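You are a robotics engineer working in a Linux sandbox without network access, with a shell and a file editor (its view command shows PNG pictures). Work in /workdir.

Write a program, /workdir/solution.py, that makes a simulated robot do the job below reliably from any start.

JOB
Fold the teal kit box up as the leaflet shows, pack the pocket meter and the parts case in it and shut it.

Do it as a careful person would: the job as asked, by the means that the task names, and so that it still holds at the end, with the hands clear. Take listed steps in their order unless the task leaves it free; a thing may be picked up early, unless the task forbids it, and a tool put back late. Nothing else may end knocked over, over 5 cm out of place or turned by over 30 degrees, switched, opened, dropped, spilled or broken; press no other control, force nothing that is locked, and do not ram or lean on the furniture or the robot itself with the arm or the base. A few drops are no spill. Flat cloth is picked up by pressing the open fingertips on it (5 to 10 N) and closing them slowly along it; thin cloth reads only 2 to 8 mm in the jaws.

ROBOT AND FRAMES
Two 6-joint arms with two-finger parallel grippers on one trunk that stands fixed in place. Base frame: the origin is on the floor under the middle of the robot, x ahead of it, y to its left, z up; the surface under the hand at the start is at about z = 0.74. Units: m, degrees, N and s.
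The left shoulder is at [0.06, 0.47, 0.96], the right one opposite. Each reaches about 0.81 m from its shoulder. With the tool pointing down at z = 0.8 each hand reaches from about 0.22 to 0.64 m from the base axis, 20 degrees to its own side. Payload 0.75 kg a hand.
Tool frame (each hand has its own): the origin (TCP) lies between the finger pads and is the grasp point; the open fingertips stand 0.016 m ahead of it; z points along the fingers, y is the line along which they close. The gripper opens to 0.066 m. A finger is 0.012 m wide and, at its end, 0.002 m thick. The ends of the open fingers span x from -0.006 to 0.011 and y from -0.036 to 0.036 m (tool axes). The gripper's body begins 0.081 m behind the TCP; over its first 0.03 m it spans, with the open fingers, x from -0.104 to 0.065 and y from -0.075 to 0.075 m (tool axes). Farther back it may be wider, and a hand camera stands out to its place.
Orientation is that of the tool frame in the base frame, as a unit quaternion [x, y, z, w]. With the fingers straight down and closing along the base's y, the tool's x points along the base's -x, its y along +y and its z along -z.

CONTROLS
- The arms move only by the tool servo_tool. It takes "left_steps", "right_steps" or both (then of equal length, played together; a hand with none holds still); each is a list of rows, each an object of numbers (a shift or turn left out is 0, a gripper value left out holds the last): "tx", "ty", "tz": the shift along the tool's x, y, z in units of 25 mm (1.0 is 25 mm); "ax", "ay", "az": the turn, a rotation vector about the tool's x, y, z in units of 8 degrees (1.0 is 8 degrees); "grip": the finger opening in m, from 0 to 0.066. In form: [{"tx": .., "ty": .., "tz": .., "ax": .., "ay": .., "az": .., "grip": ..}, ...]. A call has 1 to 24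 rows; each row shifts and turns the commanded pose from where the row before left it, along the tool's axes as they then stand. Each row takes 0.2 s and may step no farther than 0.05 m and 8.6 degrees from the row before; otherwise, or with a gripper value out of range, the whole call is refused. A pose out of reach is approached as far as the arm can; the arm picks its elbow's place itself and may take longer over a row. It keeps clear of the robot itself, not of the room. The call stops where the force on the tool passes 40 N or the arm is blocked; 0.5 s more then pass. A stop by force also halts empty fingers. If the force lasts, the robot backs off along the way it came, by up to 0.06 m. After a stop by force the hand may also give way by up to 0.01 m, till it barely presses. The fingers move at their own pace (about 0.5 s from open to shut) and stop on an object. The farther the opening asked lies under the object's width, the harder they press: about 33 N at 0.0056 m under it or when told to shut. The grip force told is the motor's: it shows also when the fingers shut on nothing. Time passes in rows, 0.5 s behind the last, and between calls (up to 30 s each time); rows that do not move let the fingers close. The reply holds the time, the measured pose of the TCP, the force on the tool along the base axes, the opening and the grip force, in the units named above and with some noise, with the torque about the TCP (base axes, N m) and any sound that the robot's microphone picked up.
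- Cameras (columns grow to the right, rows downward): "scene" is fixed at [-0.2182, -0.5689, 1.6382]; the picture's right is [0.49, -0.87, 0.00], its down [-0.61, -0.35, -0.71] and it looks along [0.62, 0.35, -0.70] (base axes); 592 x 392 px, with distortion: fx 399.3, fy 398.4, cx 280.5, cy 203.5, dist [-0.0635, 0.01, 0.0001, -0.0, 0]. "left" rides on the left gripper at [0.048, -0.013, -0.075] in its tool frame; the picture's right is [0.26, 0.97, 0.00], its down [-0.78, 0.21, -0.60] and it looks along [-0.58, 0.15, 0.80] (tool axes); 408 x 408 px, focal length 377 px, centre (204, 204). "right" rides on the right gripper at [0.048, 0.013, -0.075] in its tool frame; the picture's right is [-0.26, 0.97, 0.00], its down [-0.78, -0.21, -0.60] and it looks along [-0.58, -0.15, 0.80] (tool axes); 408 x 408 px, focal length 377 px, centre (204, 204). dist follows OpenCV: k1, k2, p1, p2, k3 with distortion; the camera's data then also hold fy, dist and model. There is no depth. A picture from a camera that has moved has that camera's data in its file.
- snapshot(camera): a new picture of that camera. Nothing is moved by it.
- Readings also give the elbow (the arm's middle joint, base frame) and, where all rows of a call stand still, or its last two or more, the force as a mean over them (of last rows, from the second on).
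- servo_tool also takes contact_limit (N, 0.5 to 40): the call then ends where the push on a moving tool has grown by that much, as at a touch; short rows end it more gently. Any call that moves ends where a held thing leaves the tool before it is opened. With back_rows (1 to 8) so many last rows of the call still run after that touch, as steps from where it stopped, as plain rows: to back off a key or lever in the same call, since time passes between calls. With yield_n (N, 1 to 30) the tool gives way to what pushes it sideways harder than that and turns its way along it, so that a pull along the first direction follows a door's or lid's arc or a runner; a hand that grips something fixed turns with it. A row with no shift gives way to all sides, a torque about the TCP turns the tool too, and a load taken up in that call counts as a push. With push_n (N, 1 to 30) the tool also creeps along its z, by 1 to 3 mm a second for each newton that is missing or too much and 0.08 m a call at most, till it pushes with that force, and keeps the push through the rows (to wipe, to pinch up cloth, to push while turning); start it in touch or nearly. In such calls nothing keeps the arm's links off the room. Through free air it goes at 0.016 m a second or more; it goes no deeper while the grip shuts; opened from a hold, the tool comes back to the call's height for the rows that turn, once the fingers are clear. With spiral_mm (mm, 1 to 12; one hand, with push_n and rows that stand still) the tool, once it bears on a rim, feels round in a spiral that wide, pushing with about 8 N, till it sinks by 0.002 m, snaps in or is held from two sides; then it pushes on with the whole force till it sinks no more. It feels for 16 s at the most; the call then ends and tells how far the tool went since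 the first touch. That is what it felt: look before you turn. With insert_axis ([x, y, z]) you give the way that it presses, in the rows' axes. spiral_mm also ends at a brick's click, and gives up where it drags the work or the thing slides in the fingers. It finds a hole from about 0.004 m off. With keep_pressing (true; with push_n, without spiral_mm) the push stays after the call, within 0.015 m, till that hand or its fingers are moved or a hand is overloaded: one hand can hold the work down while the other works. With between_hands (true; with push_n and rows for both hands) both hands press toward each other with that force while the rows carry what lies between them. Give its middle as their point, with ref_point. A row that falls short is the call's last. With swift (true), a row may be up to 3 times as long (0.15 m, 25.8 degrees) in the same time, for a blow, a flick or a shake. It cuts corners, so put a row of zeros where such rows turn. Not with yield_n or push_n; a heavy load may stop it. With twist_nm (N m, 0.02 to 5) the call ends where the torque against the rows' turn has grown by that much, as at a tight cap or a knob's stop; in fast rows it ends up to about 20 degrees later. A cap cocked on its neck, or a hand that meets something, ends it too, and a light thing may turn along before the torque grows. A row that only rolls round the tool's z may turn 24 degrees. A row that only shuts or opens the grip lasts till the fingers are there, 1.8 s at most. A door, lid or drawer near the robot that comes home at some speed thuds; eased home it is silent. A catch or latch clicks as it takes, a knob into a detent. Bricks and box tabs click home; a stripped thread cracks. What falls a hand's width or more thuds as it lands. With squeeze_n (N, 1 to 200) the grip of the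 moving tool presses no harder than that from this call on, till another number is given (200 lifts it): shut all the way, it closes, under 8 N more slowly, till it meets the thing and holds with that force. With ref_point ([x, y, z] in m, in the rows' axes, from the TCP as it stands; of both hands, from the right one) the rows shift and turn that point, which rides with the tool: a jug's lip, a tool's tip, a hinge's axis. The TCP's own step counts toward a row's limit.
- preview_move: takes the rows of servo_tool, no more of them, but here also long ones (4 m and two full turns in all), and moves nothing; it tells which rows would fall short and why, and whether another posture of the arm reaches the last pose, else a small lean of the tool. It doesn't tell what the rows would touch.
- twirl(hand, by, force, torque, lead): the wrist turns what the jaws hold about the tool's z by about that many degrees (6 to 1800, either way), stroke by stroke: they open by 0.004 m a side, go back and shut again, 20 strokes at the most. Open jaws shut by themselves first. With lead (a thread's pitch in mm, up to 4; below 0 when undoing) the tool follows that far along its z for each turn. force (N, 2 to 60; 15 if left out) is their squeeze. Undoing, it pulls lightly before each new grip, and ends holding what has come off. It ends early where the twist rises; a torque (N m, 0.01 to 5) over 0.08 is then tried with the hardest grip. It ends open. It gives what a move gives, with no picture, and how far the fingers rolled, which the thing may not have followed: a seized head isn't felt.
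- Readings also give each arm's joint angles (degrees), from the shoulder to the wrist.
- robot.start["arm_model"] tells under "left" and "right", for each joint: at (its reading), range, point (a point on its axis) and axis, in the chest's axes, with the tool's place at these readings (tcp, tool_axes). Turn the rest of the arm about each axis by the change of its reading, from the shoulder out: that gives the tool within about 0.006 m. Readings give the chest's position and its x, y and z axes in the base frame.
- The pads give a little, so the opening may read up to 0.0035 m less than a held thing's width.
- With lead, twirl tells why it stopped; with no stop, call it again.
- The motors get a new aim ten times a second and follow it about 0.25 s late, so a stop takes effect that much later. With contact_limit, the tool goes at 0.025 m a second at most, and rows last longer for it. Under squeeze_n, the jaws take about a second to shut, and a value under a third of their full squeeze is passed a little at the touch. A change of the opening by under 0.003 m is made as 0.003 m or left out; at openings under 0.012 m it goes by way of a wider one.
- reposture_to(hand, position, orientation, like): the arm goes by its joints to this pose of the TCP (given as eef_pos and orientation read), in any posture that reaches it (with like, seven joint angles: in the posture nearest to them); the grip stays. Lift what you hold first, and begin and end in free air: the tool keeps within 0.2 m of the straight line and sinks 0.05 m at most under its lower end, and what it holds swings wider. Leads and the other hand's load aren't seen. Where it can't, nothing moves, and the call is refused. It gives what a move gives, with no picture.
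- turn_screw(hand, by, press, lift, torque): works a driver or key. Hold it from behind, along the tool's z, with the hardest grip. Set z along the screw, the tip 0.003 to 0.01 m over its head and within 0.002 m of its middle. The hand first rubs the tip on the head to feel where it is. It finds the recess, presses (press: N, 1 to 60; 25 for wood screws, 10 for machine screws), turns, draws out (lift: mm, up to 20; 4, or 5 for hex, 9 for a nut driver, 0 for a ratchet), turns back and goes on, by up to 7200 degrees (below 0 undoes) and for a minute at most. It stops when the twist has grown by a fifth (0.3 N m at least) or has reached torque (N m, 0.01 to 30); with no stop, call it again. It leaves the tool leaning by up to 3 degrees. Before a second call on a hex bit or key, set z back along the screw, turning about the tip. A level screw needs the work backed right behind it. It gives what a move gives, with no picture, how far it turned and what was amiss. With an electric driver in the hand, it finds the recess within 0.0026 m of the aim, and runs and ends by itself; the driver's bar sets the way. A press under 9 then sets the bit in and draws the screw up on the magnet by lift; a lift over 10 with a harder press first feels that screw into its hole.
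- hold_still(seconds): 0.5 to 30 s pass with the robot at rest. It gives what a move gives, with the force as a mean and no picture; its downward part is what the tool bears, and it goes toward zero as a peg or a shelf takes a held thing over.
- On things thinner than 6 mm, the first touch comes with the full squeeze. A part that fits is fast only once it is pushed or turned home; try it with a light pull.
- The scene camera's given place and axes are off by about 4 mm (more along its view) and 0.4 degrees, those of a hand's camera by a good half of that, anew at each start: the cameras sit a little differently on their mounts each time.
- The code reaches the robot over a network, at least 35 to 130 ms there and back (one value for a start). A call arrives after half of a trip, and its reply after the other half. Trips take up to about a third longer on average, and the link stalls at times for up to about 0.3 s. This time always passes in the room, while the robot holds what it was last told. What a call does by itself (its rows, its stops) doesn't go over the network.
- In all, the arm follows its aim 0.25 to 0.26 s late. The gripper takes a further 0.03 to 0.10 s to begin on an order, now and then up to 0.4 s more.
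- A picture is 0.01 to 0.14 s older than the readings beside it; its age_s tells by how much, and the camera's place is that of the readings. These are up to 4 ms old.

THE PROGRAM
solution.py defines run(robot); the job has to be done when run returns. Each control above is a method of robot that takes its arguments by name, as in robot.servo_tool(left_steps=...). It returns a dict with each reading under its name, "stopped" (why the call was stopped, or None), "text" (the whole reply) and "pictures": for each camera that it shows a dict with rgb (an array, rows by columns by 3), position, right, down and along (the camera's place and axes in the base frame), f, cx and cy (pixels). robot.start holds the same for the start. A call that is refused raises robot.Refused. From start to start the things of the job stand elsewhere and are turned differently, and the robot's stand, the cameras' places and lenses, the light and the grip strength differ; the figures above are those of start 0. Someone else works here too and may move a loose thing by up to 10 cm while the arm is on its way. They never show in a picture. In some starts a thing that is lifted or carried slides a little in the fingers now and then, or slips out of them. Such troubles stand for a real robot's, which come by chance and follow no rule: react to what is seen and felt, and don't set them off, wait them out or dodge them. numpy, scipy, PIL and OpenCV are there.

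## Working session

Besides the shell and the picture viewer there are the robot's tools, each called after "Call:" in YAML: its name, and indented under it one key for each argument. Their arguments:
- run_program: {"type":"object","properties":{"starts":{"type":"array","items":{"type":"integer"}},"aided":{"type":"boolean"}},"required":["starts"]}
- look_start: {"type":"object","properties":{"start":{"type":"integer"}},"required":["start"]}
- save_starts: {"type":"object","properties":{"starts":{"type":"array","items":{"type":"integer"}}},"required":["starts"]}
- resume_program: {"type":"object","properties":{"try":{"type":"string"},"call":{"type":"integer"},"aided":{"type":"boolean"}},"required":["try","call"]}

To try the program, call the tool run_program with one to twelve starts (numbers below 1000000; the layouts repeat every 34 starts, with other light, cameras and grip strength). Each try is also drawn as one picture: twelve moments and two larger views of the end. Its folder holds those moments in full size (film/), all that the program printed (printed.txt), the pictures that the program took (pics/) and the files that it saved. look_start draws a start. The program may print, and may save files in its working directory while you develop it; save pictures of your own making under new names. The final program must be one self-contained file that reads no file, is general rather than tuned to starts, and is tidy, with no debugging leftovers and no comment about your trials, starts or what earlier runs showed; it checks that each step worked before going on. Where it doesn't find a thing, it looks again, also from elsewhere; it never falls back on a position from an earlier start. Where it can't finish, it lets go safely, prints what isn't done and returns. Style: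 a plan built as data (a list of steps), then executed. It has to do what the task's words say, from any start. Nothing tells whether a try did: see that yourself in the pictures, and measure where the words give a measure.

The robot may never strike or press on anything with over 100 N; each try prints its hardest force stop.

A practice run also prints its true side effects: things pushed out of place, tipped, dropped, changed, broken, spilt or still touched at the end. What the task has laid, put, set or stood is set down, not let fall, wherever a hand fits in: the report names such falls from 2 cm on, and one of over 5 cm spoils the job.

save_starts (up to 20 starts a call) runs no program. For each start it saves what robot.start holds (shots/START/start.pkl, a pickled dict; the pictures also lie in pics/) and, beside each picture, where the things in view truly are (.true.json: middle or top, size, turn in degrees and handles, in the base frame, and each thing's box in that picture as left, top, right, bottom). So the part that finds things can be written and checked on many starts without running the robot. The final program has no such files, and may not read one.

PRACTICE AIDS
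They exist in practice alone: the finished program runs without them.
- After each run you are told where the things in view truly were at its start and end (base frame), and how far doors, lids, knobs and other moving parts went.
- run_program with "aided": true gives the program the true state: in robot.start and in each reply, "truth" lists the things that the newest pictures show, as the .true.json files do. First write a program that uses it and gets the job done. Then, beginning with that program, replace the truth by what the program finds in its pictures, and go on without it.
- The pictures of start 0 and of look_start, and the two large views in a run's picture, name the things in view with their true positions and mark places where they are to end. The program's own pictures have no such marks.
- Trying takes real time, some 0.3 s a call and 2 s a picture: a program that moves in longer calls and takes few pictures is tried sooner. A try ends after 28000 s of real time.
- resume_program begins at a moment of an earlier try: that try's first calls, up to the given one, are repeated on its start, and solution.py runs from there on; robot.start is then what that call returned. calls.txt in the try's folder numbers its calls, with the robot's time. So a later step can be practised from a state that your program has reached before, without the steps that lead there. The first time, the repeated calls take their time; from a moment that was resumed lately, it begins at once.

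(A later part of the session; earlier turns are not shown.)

```bash
cd /workdir; cat src/d_eyes.py src/e_find.py
```

```text
# ---------------------------------------------------------------- pictures
# A hand's error: 6 joint offsets, a shift of the whole arm, and the shift and turn of its camera's mount.

ERROR_SIGMA = np.r_[0.8, 0.7, 0.7, 2.5, 1.5, 3.0, [0.002] * 3, [0.0004] * 3, [0.3] * 3]
MOUNT = slice(9, 12)
SLACK_SIGMA = np.r_[[0.0007] * 3, [0.2] * 3]        # what the error model leaves open in one posture
TEAL_CHROMA = 0.31
# Outlines (x, z in mm) of the finger beside the camera and of the one opposite.
FINGERS = {1: np.array([(-2.7, -8), (-0.6, 15.0), (9.4, 14.6), (16.5, -5)]),
           -1: np.array([(-6.2, -8), (-1.2, 15.8), (8.7, 15.9), (15.3, -5)])}
Camera = namedtuple('Camera', 'eye axes')
Matches = namedtuple('Matches', 'samples lift pixels normals')


def true_tool(hand, q, error):
    """Where the fingers' ends really are at these readings, and the tool's axes."""
    chain = forward(hand, q + error[:6])
    return chain.tcp + error[6:9] + chain.axes @ TIP, chain.axes


def camera_of(data):
    axes = Rotation.from_matrix(np.array([data['right'], data['down'], data['along']]).T).as_matrix()
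    return Camera(np.array(data['position'], float), axes)


def sample(image, pixels, outside=np.nan, order=1):
    return map_coordinates(image, [pixels[..., 1], pixels[..., 0]], order=order, cval=outside, output=float)


def steepest_fall(image, pixels, normals, reach):
    """The place along each normal where the image falls most, and by how much."""
    steps = np.arange(-reach - 1, reach + 1.1, 0.5)
    profile = sample(image, pixels[:, None] + normals[:, None] * steps[:, None])
    fall, steps = np.nan_to_num(profile[:, :-4] - profile[:, 4:]), steps[2:-2]
    best = np.clip((fall * (1 - 0.4 * (steps / reach) ** 2)).argmax(1), 1, len(steps) - 2)
    before, peak, after = (fall[np.arange(len(best)), best + k] for k in (-1, 0, 1))
    offset = steps[best] + 0.25 * np.clip((before - after) / np.minimum(before - 2 * peak + after, -1e-6), -2, 2)
    return pixels + normals * offset[:, None], peak


def chroma(rgb):
    """Green against red, and blue against green."""
    red, green, blue = np.moveaxis(rgb, -1, 0)
    return (green - red) / (green + red + 10), (blue - green) / (blue + green + 10)


class Picture:
    """A white-balanced picture as maps of the job's colours, with its camera."""

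    def __init__(self, data, hand=None, q=None):
        self.hand, self.q = hand, q
        self.focal = np.array([data['f'], data.get('fy', data['f'])])
        self.middle = np.array([data['cx'], data['cy']]) - 0.5
        self.distortion = data.get('dist', (0, 0))[:2]
        self.camera = camera_of(data)
        rgb = cv2.GaussianBlur(data['rgb'].astype(np.float32), (0, 0), 0.6) + 0.5
        if hand:
            chain = forward(hand, q)
            self.mount = Camera((self.camera.eye - chain.tcp) @ chain.axes - TIP, chain.axes.T @ self.camera.axes)
            grey = rgb[110:135, -30:] if hand == 'right' else rgb[110:135, :30]         # the black finger
            dark = 1.7 * np.median(grey)
        else:
            grey, dark = rgb, 0.45 * np.median(rgb)
        white = np.median(grey / grey[..., 1:2], axis=(0, 1))
        neutral = (np.hypot(*chroma(rgb / white)) < 0.12) & (rgb.mean(2) > dark) & (rgb.max(2) < 250)
        if neutral.sum() > 8000:
            white = np.median(rgb[neutral] / rgb[neutral][:, 1:2], axis=0)
        self.rgb = rgb / white
        self.light = self.rgb.max(2) / dark
        self.green, self.blue = chroma(self.rgb)
        self.teal = self.green / TEAL_CHROMA
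        is_teal = np.clip(2.5 * self.teal - 0.75, 0, 1) * (abs(self.blue - 0.02) < 0.1)
        shade = 0.56 * np.median(self.light[is_teal > 0.9]) if (is_teal > 0.9).sum() > 3000 else 1
        black = ((self.light < max(1, shade)) & (self.teal < 0.45)).astype(np.uint8)
        width = 15 if hand else 7           # narrower dark strips are cut edges and their shadows
        robot = black & cv2.dilate(cv2.erode(black, np.ones((width, width))), np.ones((3 * width, 3 * width)))
        self.clear = 1 - cv2.dilate(robot, np.ones((9, 9) if hand else (3, 3)))
        self.votes = (is_teal - 0.5) * self.clear

    def placed(self, error, slack=np.zeros(6)):
        """The hand's camera, given that hand's error."""
        tip, axes = true_tool(self.hand, self.q, error)
        axes = turn(slack[3:]) @ axes @ turn(error[12:])
        return Camera(tip + slack[:3] + axes @ (self.mount.eye + error[MOUNT]), axes @ self.mount.axes)

    def project(self, points, camera=None):
        eye, axes = camera or self.camera
        local = (points - eye) @ axes
        flat = local[..., :2] / np.maximum(local[..., 2:], 1e-3)
        square = np.minimum((flat ** 2).sum(-1, keepdims=True), 2)
        return flat * (1 + self.distortion[0] * square + self.distortion[1] * square ** 2) * self.focal + self.middle

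    def sights(self, spacing):
        """Lines of sight, in the camera's axes, through a grid of pixels, and their votes for teal."""
        pixels = np.mgrid[4:self.votes.shape[1]:spacing, 4:self.votes.shape[0]:spacing].reshape(2, -1).T
        return np.c_[(pixels - self.middle) / self.focal, np.ones(len(pixels))], self.votes[pixels[:, 1], pixels[:, 0]]

    def from_above(self, image, xs, ys, z):
        """A map of the picture laid out on a level plane, with rows along x and columns along y."""
        grid = np.stack([*np.meshgrid(xs, ys, indexing='ij'), np.full((len(xs), len(ys)), z)], -1)
        return sample(image, self.project(grid), 0)

    def normals(self, points, outward, along, camera):
        """Pixels of edge points and the edge's outward normals in the picture."""
        pixels = self.project(points, camera)
        tangent = unit(self.project(points + along * 0.001, camera) - pixels + 1e-9)
        normal = self.project(points + outward * 0.001, camera) - pixels
        return pixels, unit(normal - tangent * (normal * tangent).sum(1)[:, None] + 1e-9)

    def edges(self, card, camera, reach):
        """The card's edges in view: their matches within reach, and which of them were found."""
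        samples, lift = card.visible_edges(camera.eye)
        panels, outward = EDGE_PANEL[samples], EDGE_NORMAL[samples]
        pixels, normals = self.normals(card.points(panels, EDGE_POINT[samples], lift), card.vectors(panels, outward),
                                       card.vectors(panels, outward[:, ::-1] * (1, -1)), camera)
        shown = sample(self.clear, pixels, 0, 0) > 0
        pixels, fall = steepest_fall(self.teal, pixels[shown], normals[shown], reach)
        found = (fall > 0.22) & (sample(self.clear, pixels, 0, 0) > 0)
        return Matches(samples[shown], lift[shown], pixels, normals[shown]), found

    def misfit(self, card, camera, matches):
        points = card.points(EDGE_PANEL[matches.samples], EDGE_POINT[matches.samples], matches.lift)
        return ((self.project(points, camera) - matches.pixels) * matches.normals).sum(1)

    def mount_shift(self, width):
        """The shift of the camera on its mount, from where the picture shows the open fingers."""
        points, outward, along = [], [], []
        for side, outline in FINGERS.items():
            for start, end in zip(outline, outline[1:]):
                way = unit(end - start)
                for x, z in np.linspace(start + way, end - way, 12) / 1000:
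                    points.append((x, -side * SIDE[self.hand] * width / 2, z))
                    along.append((way[0], 0, way[1]))
                    outward.append((-way[1], 0, way[0]))
        points, shift = np.array(points) - TIP, np.zeros(3)
        darkness = -np.clip(self.light, 0, 1.6)

        def camera(moved):
            return Camera(self.mount.eye + moved, self.mount.axes)

        for reach in (32, 20, 10, 5, 3):
            pixels, normals = self.normals(points, np.array(outward), np.array(along), camera(shift))
            pixels, fall = steepest_fall(darkness, pixels, normals, reach)
            shift = solve(lambda s: ((self.project(points, camera(s)) - pixels) * normals).sum(1)[fall > 0.2],
                          shift, np.zeros(3), np.full(3, 0.003), reach / 4)
        return shift


# ---------------------------------------------------------------- finding things

Item = namedtuple('Item', 'half_size radius colour')
ITEMS = {'pocket meter': Item(np.array([0.026, 0.049]), 0.005, lambda p: (p.blue < -0.25) & (abs(p.green) < 0.17)),
         'parts case': Item(np.array([0.0255, 0.0465]), 0.002, lambda p: (p.blue > 0.14) & (p.green < -0.07))}
ITEM_HEIGHT = 0.017
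Sighting = namedtuple('Sighting', 'card share')         # the share of the card's edges in view that were found


def only(matches, chosen):
    return Matches(*(field[chosen] for field in matches))


def hanging_on(names):
    """Which panels move when these creases bend."""
    moved = set(names)
    for name, panel in PANELS.items():
        if panel.parent in moved:
            moved.add(name)
    return np.array([name in moved for name in NAMES])


def silhouette(card, eye):
    """Points that must look teal from the eye and points just around them that must not, with their signs."""
    faces = card.visible_faces(eye)[0][::3]
    samples, lift = card.visible_edges(eye)
    ring = card.points(EDGE_PANEL[samples], EDGE_POINT[samples] + EDGE_NORMAL[samples] * 12, lift)[::2]
    ring = ring[np.isinf(card.behind(eye, ring, -1))]
    return np.r_[faces, ring], np.r_[np.ones(len(faces)), -np.ones(len(ring))]


def search_card(card, pictures, span, yaw_span, step):
    """The card moved to where its silhouette fits the pictures best, and the share of points that agree."""
    shifts = np.mgrid[-span:span + 1e-6:step, -span:span + 1e-6:step, 0:1].reshape(3, -1).T
    yaws = np.arange(-yaw_span, yaw_span + 1e-6, step * 300)
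    scores, count = np.zeros((len(yaws), len(shifts))), 0
    for picture in pictures:
        points, signs = silhouette(card, picture.camera.eye)
        count += len(signs)
        for i, yaw in enumerate(yaws):
            moved = (points - card.centre) @ rot_z(yaw).T + card.centre + shifts[:, None]
            scores[i] += sample(picture.votes, picture.project(moved), 0, 0) @ signs
    i, k = np.unravel_index(scores.argmax(), scores.shape)
    return card.placed(card.state[:3] + (*shifts[k, :2], yaws[i])), 2 * scores[i, k] / max(count, 1)


def register(picture, card):
    """Matches of the card's edges in a picture whose camera may be some degrees off, or None."""
    eye, axes = picture.camera
    sights, votes = picture.sights(14)
    origin = (eye - card.at(0, 0, 3)) @ card.axes * 1000

    def covered(swivel):
        rays = sights @ (card.axes.T @ axes @ turn(swivel)).T
        return votes @ on_blank(origin[:2] - rays[:, :2] * origin[2] / np.minimum(rays[:, 2:], -0.01))

    shift = np.r_[0, 0, 0, max(np.mgrid[-9:9.1:1.5, -9:9.1:1.5, -9:9.1:3].reshape(3, -1).T, key=covered)]

    def camera(x):
        return Camera(eye + x[:3], axes @ turn(x[3:]))

    for reach in (16, 12, 8, 5, 3, 2):
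        matches, found = picture.edges(card, camera(shift), reach)
        matches = only(matches, found)
        shift = solve(lambda x: picture.misfit(card, camera(x), matches), shift, np.zeros(6),
                      np.r_[[0.02] * 3, [6] * 3], reach / 4)
    return matches if found.sum() > max(50, 0.6 * len(found)) else None


def calibrate(views, card, mounts):
    """Both hands' errors and the card's place from (picture, matches) pairs, and each picture's misfit (up to 1 is good)."""
    size = len(ERROR_SIGMA)
    errors = np.zeros((2, size))
    errors[:, MOUNT] = [mounts[hand] for hand in HANDS]
    mean = np.r_[card.state[:3], errors.ravel(), np.zeros(6 * len(views))]
    sigma = np.r_[0.02, 0.02, 3, ERROR_SIGMA, ERROR_SIGMA, np.tile(SLACK_SIGMA, len(views))]

    def unpack(x):
        return card.placed(x[:3]), dict(zip(HANDS, x[3:3 + 2 * size].reshape(2, -1))), x[3 + 2 * size:].reshape(-1, 6)

    def misfits(x):
        placed, errors, slacks = unpack(x)
        return [picture.misfit(placed, picture.placed(errors[picture.hand], slack), matches)
                for (picture, matches), slack in zip(views, slacks)]

    x = mean
    for scale in (20, 5, 1.5, 1):
        x = solve(lambda x: np.concatenate(misfits(x)), x, mean, sigma, scale, 1)
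    placed, errors, slacks = unpack(x)
    return placed, errors, np.array([max(np.median(abs(misfit)) / 0.6, max(abs(slack / SLACK_SIGMA)) / 4)
                                     for misfit, slack in zip(misfits(x), slacks)])


def fit_card(picture, error, card, sigma, reaches, ignore=None):
    """The card's state fitted to the edges in a hand's picture; the picture's camera is refined with it."""
    size = len(card.state)
    x = mean = np.r_[card.state, np.zeros(6)]
    for reach in reaches:
        matches, found = picture.edges(Card(x[:size]), picture.placed(error, x[size:]), reach)
        if ignore is not None:
            kept = ~ignore[EDGE_PANEL[matches.samples]]
            matches, found = only(matches, kept), found[kept]
        good = only(matches, found)
        x = solve(lambda x: picture.misfit(Card(x[:size]), picture.placed(error, x[size:]), good),
                  x, mean, np.r_[sigma, SLACK_SIGMA], max(1, reach / 4), 1)
    card, picture.camera = Card(x[:size]), picture.placed(error, x[size:])
    found &= abs(picture.misfit(card, picture.camera, matches)) < 1.5
    return Sighting(card, found.sum() / max(len(found), 75))


def likeness(picture, card, ignore):
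    """How well the card explains the picture: by the edges that are found and by the teal that it covers."""
    matches, found = picture.edges(card, picture.camera, 3)
    (eye, axes), (sights, votes) = picture.camera, picture.sights(11)
    covered = np.isfinite(card.behind(eye, eye + sights @ axes.T, -1))
    return (found - 0.5)[~ignore[EDGE_PANEL[matches.samples]]].sum() + 1.5 * votes @ covered


def track(picture, error, card, scans):
    """The card in a hand's picture.  Each scan lists alternative angles of some creases that may have moved."""
    def fit(start, loose, reaches, ignore=None, others=0.0):
        creases = [8 if name in loose else 0 if name == 'base' or name.startswith('tab') else others for name in NAMES]
        return fit_card(picture, error, start, np.r_[0.01, 0.01, 3, creases], reaches, ignore)

    moving = [{name for angles in scan for name in angles} for scan in scans]
    card = fit(card, (), (16, 10, 6), hanging_on(set().union(*moving))).card
    for k, scan in enumerate(scans):
        later = hanging_on(set().union(*moving[k + 1:]))
        likely = sorted((card.bent(angles) for angles in scan), key=lambda c: -likeness(picture, c, later))[:3]
        fits = []
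        for start in [card] + likely:
            fitted = fit(start, moving[k], (9, 5, 3), later).card
            fits.append((likeness(picture, fitted, later) + 5 * (start is card), fitted))
        card = max(fits, key=lambda entry: entry[0])[1]
    return fit(card, set().union(*moving), (6, 4, 3, 2), others=1.5)


def item_blobs(picture, name):
    """Patches of an item's colour on the table, the most alike in size first: their poses and outlines."""
    xs, ys = np.arange(0.15, 0.75, 0.002), np.arange(-0.7, 0.7, 0.002)
    colour = (ITEMS[name].colour(picture) & (picture.light > 0.7)).astype(np.float32)
    mask = (picture.from_above(colour, xs, ys, TABLE + ITEM_HEIGHT) > 0.3).astype(np.uint8)
    blobs = []
    for contour in cv2.findContours(cv2.dilate(mask, np.ones((5, 5))), cv2.RETR_EXTERNAL, cv2.CHAIN_APPROX_NONE)[0]:
        corners = cv2.boxPoints(cv2.minAreaRect(contour))[:, ::-1] * 0.002 + (xs[0], ys[0])
        short, long = sorted(np.diff(corners[:3], axis=0), key=np.linalg.norm)
        size = np.linalg.norm([short, long], axis=1) - 0.008
        if size[1] > 0.03:
            pose = np.r_[corners.mean(0), np.degrees(np.arctan2(-long[0], long[1]))]
            blobs.append((abs(size - 2 * ITEMS[name].half_size).sum(), pose, corners))
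    return [blob[1:] for blob in sorted(blobs, key=lambda blob: blob[0])]


def item_points(name, pose, margin=0.0):
    """Points round an item's rounded corners, at its foot and at its top."""
    half, radius, _ = ITEMS[name]
    ways = polar(np.arange(11.25, 360, 22.5)).T
    outline = (np.sign(ways) * (half - radius) + ways * (radius + margin)) @ rot_z(pose[2])[:2, :2].T + pose[:2]
    return np.array([(*point, TABLE + z) for z in (0.004, ITEM_HEIGHT) for point in outline])


def item_pixels(picture, name):
    rows, columns = np.nonzero(cv2.medianBlur((ITEMS[name].colour(picture) & (picture.light > 0.7)).astype(np.uint8), 3))
    return np.c_[columns, rows]


def lies_at(picture, name, pose):
    """Whether the patches of an item's colour round a pose, which may be partly out of view, keep to its outline."""
    ways = polar(np.arange(0, 360, 10))
    spread = item_pixels(picture, name) @ ways
    inside, near = ((spread <= (picture.project(item_points(name, pose, margin)) @ ways).max(0)).all(1).sum()
                    for margin in (0.005, 0.03))
    return inside > max(300, 0.9 * near)


def fit_item(picture, name):
    """An item's x, y and yaw (of its short side) if the picture shows all of it, else None."""
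    ways = polar(np.arange(0, 360, 10))
    coloured = item_pixels(picture, name)
    for pose, corners in item_blobs(picture, name)[:3]:
        border = picture.project(np.c_[corners, np.full(4, TABLE + ITEM_HEIGHT)])
        starts, _, normals = sides_of(border)
        own = coloured[((starts * normals).sum(1) - coloured @ normals.T).min(1) > 0]
        if len(own) < 100:
            continue
        extent = (own @ ways).max(0) + 0.5

        def misfit(x):
            return (picture.project(item_points(name, x)) @ ways).max(0) - extent

        pose = solve(misfit, pose, pose, np.array([0.02, 0.02, 20]), 2, 4)
        if np.percentile(abs(misfit(pose)), 80) * np.linalg.norm(picture.camera.eye - (*pose[:2], TABLE)) / picture.focal[0] < 0.0035:
            return pose
    return None
```

```bash
cd /workdir; cat src/f_bot.py src/g_look.py
```

```text
# ---------------------------------------------------------------- moving
# The joints are soft: each command leads its joint by the sag, the friction and the wanted force.

SAG = np.array([0, -1.5, -0.95, -9.6, -4.3, -46])           # degrees per kg m
STIFFNESS = np.array([2.0, 4.3, 4.3, 0.4, 0.65, 0.15])      # N m per degree
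FRICTION = np.array([0.18, 0.53, 0.55, 0.17, 0.31, 0.24])   # degrees
FRICTION_PER_LOAD = np.array([0, 0.5, 0, 0.3, 0, 0])
JOINT_STEP = np.array([3, 3, 4, 6, 5, 7])                   # degrees per row in free air
JOINT_LOW = np.array([-100, -70, 32, -160, 18, -168])
JOINT_HIGH = np.array([100, 68, 168, 160, 120, 168])
OPEN = 0.066
NO_FORCE = np.zeros(3)

# One row of a path: the fingers' ends, the tool's axes, the opening, a force and where in the tool it acts.
Way = namedtuple('Way', 'tip axes grip force at', defaults=(NO_FORCE, np.zeros(3)))


def between(start, end, step=0.02):
    """Ways along a straight line, the start left out."""
    swivel = turn_of(start.axes.T @ end.axes)
    count = int(max(1, np.ceil(np.linalg.norm(end.tip - start.tip) / step - 1e-6), np.ceil(np.linalg.norm(swivel) / 5 - 1e-6)))
    return [end._replace(tip=start.tip + (end.tip - start.tip) * t, axes=start.axes @ turn(swivel * t))
            for t in np.arange(1, count + 1) / count]


def through(ways, step=0.02):
    return [ways[0]] + [way for start, end in zip(ways, ways[1:]) for way in between(start, end, step)]


def shifted(way, shift, **changes):
    return way._replace(tip=way.tip + shift, **changes)


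def either_way_round(ways):
    """The same path with the fingers as given and swapped."""
    return [ways, [way._replace(axes=way.axes * (-1, -1, 1), at=way.at * (-1, -1, 1)) for way in ways]]


def on_corner(way):
    """The way that has the lowest corner of the fingers' ends where their middle was."""
    return shifted(way, way.axes[:, 0] * 0.005 * np.clip(way.axes[2, 0] * 8, -1, 1))


def gap_to_leaflet(balls):
    """Distance from the space behind the blank where the leaflet leans."""
    x, y, z, radius = balls.T
    return (np.maximum(0.535 + 0.33 * (z - TABLE) - x, abs(y) - 0.25) - radius).min()


def strain(qs):
    """A cost for postures that are stretched or have a straight or much rolled wrist."""
    return max(0, 55 - qs[:, 2].min()) / 2e3 + max(0, 35 - qs[:, 4].min()) / 2e3 + abs(qs[:, 5]).max() / 4e4


class Arm:
    """One arm's readings, calibration and last commands."""

    def __init__(self, hand, reply):
        self.hand, self.error = hand, np.zeros(len(ERROR_SIGMA))
        self.q, self.width = read_joints(reply, hand), reply[hand + '_gripper_width']
        self.goal, self.grip = self.q, OPEN
        self.commanded = self.resting       # the pose that the next row starts from
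        self.sure = False                   # whether that is known, or only estimated
        self.relaxed = None                 # command without the lead for friction
        self.bias = np.zeros((2, 6))        # further lead that was learnt for rising and falling joints
        self.hold, self.pressing = None, 0  # how it holds the card, and how hard it bears down
        self.load = None                    # spheres in the tool frame that cover what is carried

    @property
    def tip(self):
        return true_tool(self.hand, self.q, self.error)[0]

    @property
    def way(self):
        return Way(*true_tool(self.hand, self.goal, self.error), self.grip)

    @property
    def resting(self):
        """The command under which the arm would stay where it is, bearing only its own weight."""
        return forward(self.hand, self.q + SAG * gravity(self.hand, self.q))[:2]

    def hull(self, q=None, width=None):
        q = self.q if q is None else q
        balls = hull(self.hand, q + self.error[:6], self.width if width is None else width)
        if self.load is None:
            return balls
        tip, axes = true_tool(self.hand, q, self.error)
        return np.r_[balls, np.c_[tip + self.load[:, :3] @ axes.T, self.load[:, 3]]]

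    def joints(self, way):
        q = inverse(self.hand, way.tip - way.axes @ TIP - self.error[6:9], way.axes)
        if q is None:
            raise Trouble(f'a place is out of the {self.hand} arm\'s reach')
        return q - self.error[:6]

    def commands(self, qs, ways):
        """Poses to command so that the joints pass through qs with the ways' forces; and who moved last."""
        poses, reached, heading, travel = [], self.q, np.zeros(6), np.zeros(6)
        for q, way in zip(qs, ways):
            change = q - reached
            now = np.sign(change) * (abs(change) > 0.04) * (self.hold is None)
            travel = np.where(now * heading < 0, 0, travel) + abs(change * now)
            heading, reached = now, np.where(now != 0, q, reached)
            tcp, axes, joint_axes, points = forward(self.hand, q)
            sag = SAG * gravity(self.hand, q)
            load = sag + np.cross(joint_axes, tcp + axes @ (TIP + way.at) - points) @ way.force / STIFFNESS
            friction = heading * (FRICTION + FRICTION_PER_LOAD * np.maximum(abs(load), abs(sag)))
            bias = np.select([heading > 0, heading < 0], self.bias, self.bias.mean(0))
            poses.append(forward(self.hand, q + load + friction + bias)[:2])
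        self.relaxed = forward(self.hand, q + load + self.bias.mean(0))[:2]
        return poses, heading * (travel > 0.5)


class Mover:
    """Both arms, with what they must keep clear of."""

    def __init__(self, robot):
        self.robot = robot
        self.arms = {hand: Arm(hand, robot.start) for hand in HANDS}
        self.card = Card(np.r_[0.42, 0.02, 0, np.zeros(len(NAMES))])
        self.clicks = self.presses = 0      # heard and made since the front was rolled

    def read(self, reply):
        for hand, arm in self.arms.items():
            arm.q, arm.width = read_joints(reply, hand), reply[hand + '_gripper_width']
        self.clicks += sum(line.count('click') for line in reply['text'].split('\n') if line.startswith('heard'))

    def wait(self, seconds):
        self.read(self.robot.hold_still(seconds=seconds))

    def resync(self, hand):
        """Give an arm whose command is only estimated one that is known, where it stands."""
        arm = self.arms[hand]
        if not arm.sure:
            tcp, axes = arm.resting
            self.read(self.robot.reposture_to(hand=hand, position=tcp.tolist(),
                                              orientation=Rotation.from_matrix(axes).as_quat().tolist()))
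            arm.commanded, arm.sure, arm.goal, arm.relaxed = (tcp, axes), True, arm.q, None

    def send(self, poses, grips, options):
        """Play commanded poses as rows, in as few calls as can be."""
        done, total = 0, len(next(iter(poses.values())))
        while done < total:
            rows, sources = {hand: [] for hand in poses}, []
            while done < total:
                moves = {hand: (poses[hand][done][0] - self.arms[hand].commanded[0],
                                turn_of(self.arms[hand].commanded[1].T @ poses[hand][done][1])) for hand in poses}
                parts = int(np.ceil(max(max(np.linalg.norm(shift) / 0.048, np.linalg.norm(swivel) / 8.4, 1e-3)
                                        for shift, swivel in moves.values())))
                if sources and len(sources) + parts > 24:
                    break
                for hand, (shift, swivel) in moves.items():
                    for part in range(parts):
                        axes = self.arms[hand].commanded[1] @ turn(swivel * part / parts)
                        values = np.r_[shift @ axes / 0.025, swivel / 8] / parts
                        rows[hand].append(dict(zip(('tx', 'ty', 'tz', 'ax', 'ay', 'az'), values.tolist()),
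                                               grip=float(np.clip(grips[hand][done], 0, OPEN))))
                    self.arms[hand].commanded = poses[hand][done]
                sources += [done] * parts
                done += 1
            reply = self.robot.servo_tool(**{hand + '_steps': steps for hand, steps in rows.items()}, **options)
            self.read(reply)
            for hand, arm in self.arms.items():
                if reply['stopped'] or f'{hand} hand out of reach' in reply['text']:
                    arm.commanded, arm.sure = arm.resting, False
            if reply['stopped']:
                row = re.search(r'row (\d+)', reply['text'])
                if 'left the tool' not in reply['stopped'] or not row:
                    raise Trouble('the move was stopped: ' + reply['stopped'])
                done = min(sources[int(row.group(1)) - 1] + 1, total - 1)

    def play(self, paths, joints=None, learn=False, **options):
        """Move one or both hands along equally long paths."""
        joints = joints or {hand: [self.arms[hand].joints(way) for way in ways] for hand, ways in paths.items()}
        count = len(next(iter(paths.values())))
        poses, headings, grips = {}, {}, {}
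        for hand, arm in self.arms.items():
            if hand in paths:
                poses[hand], headings[hand] = arm.commands(joints[hand], paths[hand])
                grips[hand] = [way.grip for way in paths[hand]]
                arm.goal, arm.grip = joints[hand][-1], grips[hand][-1]
            elif arm.relaxed is not None and not options:
                poses[hand], grips[hand], arm.relaxed = [arm.relaxed] * count, [arm.grip] * count, None
        self.send(poses, grips, options)
        for hand, heading in headings.items():
            arm = self.arms[hand]
            if learn and arm.sure:
                arm.bias += 0.6 * np.clip(arm.goal - arm.q, -1, 1) * np.array([heading > 0, heading < 0])

    def run(self, hand, ways, share=0.0, **options):
        """Move one hand along ways; the hand that holds the card leans against a share of their force."""
        ways = either_way_round(ways)[int(ways[0].axes[:, 1] @ self.arms[hand].way.axes[:, 1] < 0)]
        paths, holder = {hand: ways}, self.arms[OTHER[hand]]
        if share and holder.hold:
            paths[holder.hand] = [holder.way._replace(force=-share * way.force * (1, 1, 0) - UP * holder.pressing) for way in ways]
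        self.play(paths, **options)

    def move(self, hand, way, step=0.02, **options):
        self.run(hand, between(self.arms[hand].way, way, step), **options)

    def clearance(self, hand, qs, widths, card=False):
        """Least distance from the other arm, the stand, the leaflet, the joints' limits and, if asked, the card."""
        arm, other = self.arms[hand], self.arms[OTHER[hand]].hull()
        points = self.card.points(EDGE_PANEL[::3], EDGE_POINT[::3])
        raised = np.c_[points, np.full(len(points), 0.012)]
        least = np.inf
        for q, width in zip(qs, np.broadcast_to(widths, len(qs))):
            balls = arm.hull(q, width)
            least = min(least, gap(balls, other) - 0.008, gap_to_stand(balls) - 0.004, (gap_to_leaflet(balls) + 0.02) / 2,
                        np.minimum(q - JOINT_LOW, JOINT_HIGH - q).min() / 1000)
            if card:
                least = min(least, gap(balls, raised), (balls[:, 2] - balls[:, 3]).min() - TABLE - 0.025)
        return least

    def choose(self, hand, options, card=False, cost=strain, thin=2, jump=100, first=0.0):
        """The path with the most room; of roomy ones the cheapest, with a bonus for coming first."""
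        scored = []
        for rank, ways in enumerate(options):
            try:
                qs = np.array([self.arms[hand].joints(way) for way in ways])
            except Trouble:
                continue
            if len(qs) == 1 or abs(np.diff(qs, axis=0)).max() < jump:
                checked = [*range(0, len(qs) - 1, max(1, thin)), -1]
                room = self.clearance(hand, qs[checked], [ways[k].grip for k in checked], card)
                scored.append((min(room, 0.015) - cost(qs) - first * rank, room, ways))
        if not scored or max(room for _, room, _ in scored) < -0.02:
            raise Trouble(f'the {hand} hand has no room for a move')
        return max(scored, key=lambda entry: entry[0])[2]

    def route(self, hand, goal):
        """Joint angles through free air to a way, and their clearance beyond that of the two ends."""
        arm = self.arms[hand]
        ends = [arm.q, arm.joints(goal)]
        needed = min(0, self.clearance(hand, ends, [arm.width, goal.grip], True))
        best = -np.inf, None
        for back, aside, up in ((0, 0, 0), (0, 0, 4), (5, 0, 3), (0, 0, 10), (1, 6, 4), (6, 0, 9), (2, 12, 6), (1, 6, 16), (4, 20, 10)):
            detour = np.array([-back, aside * SIDE[hand], up]) / 100
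            try:
                stops = [arm.joints(shifted(way, detour)) for way in (arm.way, goal) if up]
            except Trouble:
                continue
            stops = [ends[0], *stops, ends[1]]
            qs = [q for a, b in zip(stops, stops[1:])
                  for q in np.linspace(a, b, int(max(abs(b - a) / JOINT_STEP)) + 2)[1:]]
            room = self.clearance(hand, qs, goal.grip, True) - needed
            if room > best[0] + 0.002:
                best = room, qs
            if room > -0.001:
                break
        return best

    def fly(self, hand, goal):
        """Go through free air; the other hand makes room if it holds nothing."""
        arm = self.arms[hand]
        self.release(hand)
        self.resync(hand)
        room, qs = self.route(hand, goal)
        if room < -0.004 and not self.arms[OTHER[hand]].hold and not np.array_equal(goal.tip, HOME[hand].tip):
            self.home(OTHER[hand])
            room, qs = self.route(hand, goal)
        if room < -0.025:
            raise Trouble(f'the {hand} hand has no free way')
        self.play({hand: [goal] * len(qs)}, {hand: qs}, learn=True)
        self.resync(hand)

    def home(self, hand):
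        if np.linalg.norm(self.arms[hand].tip - HOME[hand].tip) > 0.02:
            self.fly(hand, HOME[hand])

    def rise(self, hand, height=0.07):
        way = self.arms[hand].way
        self.run(hand, between(way, shifted(way, UP * 0.01), 0.005) + between(shifted(way, UP * 0.01), shifted(way, UP * height)))

    def approach(self, hand, ways, offset):
        """Come to the start of a path from a point beside it, with the fingers the better way round for all of it."""
        start = self.choose(hand, either_way_round(ways))[0]._replace(force=NO_FORCE)
        self.fly(hand, shifted(start, offset))
        self.move(hand, start, 0.012, learn=True)

    def press_on(self, hand, way, force):
        """Set the lowest corner of the fingers' ends on a point and bear down."""
        way = on_corner(way)
        self.fly(hand, shifted(way, UP * 0.07))
        self.move(hand, shifted(way, UP * 0.008), 0.008, learn=True)
        self.run(hand, [shifted(way, UP * z / 1000, force=-UP * force * share)
                        for z, share in ((5, 0), (2, 0), (0, 0), (-0.7, 0.3), (-1.4, 0.6), (-2, 0.9))])
        if abs(self.arms[hand].tip[2] - way.tip[2]) > 0.008:
            raise Trouble(f'the {hand} hand has missed its place on the card')

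    def release(self, hand):
        arm = self.arms[hand]
        if arm.hold:
            arm.hold = None
            self.rise(hand, 0.08)

    def withdraw(self):
        """After a stop: let go and draw both hands up."""
        for hand, arm in sorted(self.arms.items(), key=lambda pair: pair[1].hold is not None):
            arm.goal, arm.hold, arm.relaxed = arm.q, None, None
            if arm.tip[2] > TABLE + 0.16:
                continue
            try:
                way = arm.way._replace(grip=min(OPEN, arm.width + 0.015))
                back = shifted(way, -way.axes[:, 2] * 0.03)
                self.run(hand, [way] * 3 + through([way, back, shifted(back, UP * max(0.02, TABLE + 0.11 - back.tip[2]))], 0.01))
            except Trouble as trouble:
                print(f'the {hand} hand could not draw back: {trouble}')


HOME = {hand: Way(np.array([0.33, 0.33 * SIDE[hand], 0.92]), tool(-40 * SIDE[hand], 10), OPEN) for hand in HANDS}


# ---------------------------------------------------------------- looking

# A hand camera's view: the point of the box frame, the heading and slant of the line of sight, and its length.
View = namedtuple('View', 'hand target heading slant distance')
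CALIBRATION_VIEWS = [View('left', (0, 90, 0), -90, 10, 0.32), View('left', (-50, 90, 0), -130, 35, 0.25),
                     View('left', (50, 80, 0), -30, 35, 0.25), View('left', (0, 110, 0), -90, 45, 0.26),
                     View('left', (0, 60, 0), 120, 15, 0.28), View('left', (40, 100, 0), -60, 15, 0.23),
                     View('right', (0, -150, 0), 90, 10, 0.34), View('right', (-50, -130, 0), 130, 35, 0.25),
                     View('right', (60, -130, 0), 30, 35, 0.25), View('right', (0, -120, 0), 90, 45, 0.28),
                     View('right', (0, -240, 0), -120, 15, 0.28), View('right', (40, -250, 0), 60, 20, 0.24)]


class Worker(Mover):
    """The arms together with what their cameras have seen."""

    def __init__(self, robot):
        super().__init__(robot)
        self.items = {}                 # name: x, y and yaw
        self.calibrated = False
        self.seen = set()               # the looks taken since anything was last touched
        self.mounts = {hand: Picture(robot.start['pictures'][hand], hand, arm.q).mount for hand, arm in self.arms.items()}

    def snapshot(self, hand=None):
        """A picture of a hand's camera at rest, or of the scene camera."""
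        data = self.robot.snapshot(camera=hand or 'scene')['pictures'][hand or 'scene']
        if hand is None:
            return Picture(data)
        eye, axes = camera_of(data)
        axes = axes @ self.mounts[hand].axes.T
        picture = Picture(data, hand, inverse(hand, eye - axes @ (self.mounts[hand].eye + TIP), axes))
        picture.camera = picture.placed(self.arms[hand].error)
        return picture

    def view(self, hand, target, heading, slant, distance, unlike=()):
        """A picture of a point along a line of sight, from the nearest posture or one unlike earlier ones."""
        arm, mount = self.arms[hand], self.mounts[hand]
        sight = rot_z(heading) @ rot_y(-slant) @ -UP
        in_tool = aim(mount.axes @ (0, -0.05, 1), np.array([0, 1.0, 0]))
        options = []
        for spin in range(0, 360, 20):
            axes = aim(sight, rot_z(heading)[:, 1]) @ rot_z(spin) @ in_tool.T
            options.append([Way(target - sight * distance - axes @ mount.eye, axes, OPEN)])

        def cost(qs):
            if len(unlike):
                return -min(np.linalg.norm(qs[0] - q) for q in unlike) / 2e4
            return max(abs(qs[0] - arm.q) / JOINT_STEP) / 3e3 + strain(qs)

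        self.fly(hand, self.choose(hand, options, True, cost)[0])
        return self.snapshot(hand)

    def card_view(self, view, unlike=()):
        target = self.card.at(*view.target)
        if not self.calibrated:
            target[0] = np.clip(target[0], 0.33, 0.5)
        return self.view(view.hand, target, self.card.yaw + view.heading, view.slant, view.distance, unlike)

    def find_card(self, pictures, shapes=({},), yaw_span=30):
        """Search for the card's silhouette in any of some shapes (angles of creases); tell how well it fits."""
        card, _ = max((search_card(self.card.bent(angles), pictures, 0.24, yaw_span, 0.016) for angles in shapes),
                      key=lambda entry: entry[1])
        self.card, share = search_card(card, pictures, 0.02, 6, 0.004)
        return share

    def survey(self):
        """Find the flat blank and calibrate both hands on it."""
        for hand in HANDS:
            self.home(hand)
        pictures = [self.snapshot()]
        if self.find_card(pictures, yaw_span=60) < 0.6:
            for hand in HANDS:
                pictures.append(self.view(hand, np.array([0.42, 0.08 * SIDE[hand], TABLE]), -60 * SIDE[hand], 20, 0.42))
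                self.home(hand)
            self.find_card(pictures, yaw_span=60)
        views, shifts = [], {hand: [] for hand in HANDS}
        for view in CALIBRATION_VIEWS:
            self.home(OTHER[view.hand])
            try:
                picture = self.card_view(view, [picture.q for picture, _ in views if picture.hand == view.hand])
            except Trouble:
                continue
            shifts[view.hand].append(picture.mount_shift(self.arms[view.hand].width))
            matches = register(picture, self.card)
            if matches:
                views.append((picture, matches))
        while all(sum(picture.hand == hand for picture, _ in views) >= 4 for hand in HANDS):
            card, errors, misfits = calibrate(views, self.card, {hand: np.median(shifts[hand], axis=0) for hand in HANDS})
            if misfits.max() < 1:
                if all(max(abs(error[:9] / ERROR_SIGMA[:9])) < 4.5 for error in errors.values()):
                    self.card, self.calibrated = card, True
                    for hand, arm in self.arms.items():
                        arm.error = errors[hand]
                return
            del views[misfits.argmax()]

    def look(self, view, scans=()):
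        """Update the card's state from a view; where it is not made out, search for it and look from elsewhere."""
        if not self.arms[OTHER[view.hand]].hold:
            self.home(OTHER[view.hand])
        best = Sighting(self.card, 0)
        shapes = [{}] + (scans[0][::len(scans[0]) // 8 + 1] if scans else [])
        for heading, slant, farther in ((0, 0, 0), (30, 5, 0.03), (-30, 5, 0.03), (0, -15, 0.06)):
            try:
                picture = self.card_view(view._replace(heading=view.heading + heading, slant=view.slant + slant,
                                                       distance=view.distance + farther))
            except Trouble:
                continue
            for search in (False, True):
                if search:
                    self.find_card([picture, self.snapshot()], shapes)
                best = max(best, track(picture, self.arms[view.hand].error, self.card, scans), key=lambda s: s.share)
                if best.share > 0.62:
                    self.card = best.card
                if best.share > 0.79:
                    return
        if best.share < 0.62:
            raise Trouble('the box cannot be made out')

    def look_for(self, name):
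        """Find an item: where it was last, where the scene camera shows its colour, then all over the bench."""
        def places():
            if name in self.items:
                yield self.items[name][:2]
            for pose, _ in item_blobs(self.snapshot(), name)[:2]:
                yield pose[:2]
            usual = 1 if name == 'pocket meter' else -1
            yield from (np.array([x, y * usual]) for y in (0.35, 0.12, 0.55, -0.12, -0.35) for x in (0.34, 0.52))

        for place in places():
            for distance in (0.3, 0.26):
                hand = 'left' if place[1] > 0 else 'right'
                try:
                    self.home(OTHER[hand])
                    reach = place - shoulder(hand)[:2]
                    picture = self.view(hand, np.r_[place, TABLE], np.degrees(np.arctan2(reach[1], reach[0])),
                                        np.interp(np.linalg.norm(reach), [0.35, 0.6], [5, 25]), distance)
                except Trouble:
                    break
                pose, blobs = fit_item(picture, name), item_blobs(picture, name)
                if pose is not None:
                    self.items[name] = pose
                    return
                if not blobs:
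                    break
                place = blobs[0][0][:2]
        raise Trouble(f'the {name} is nowhere to be seen')
```

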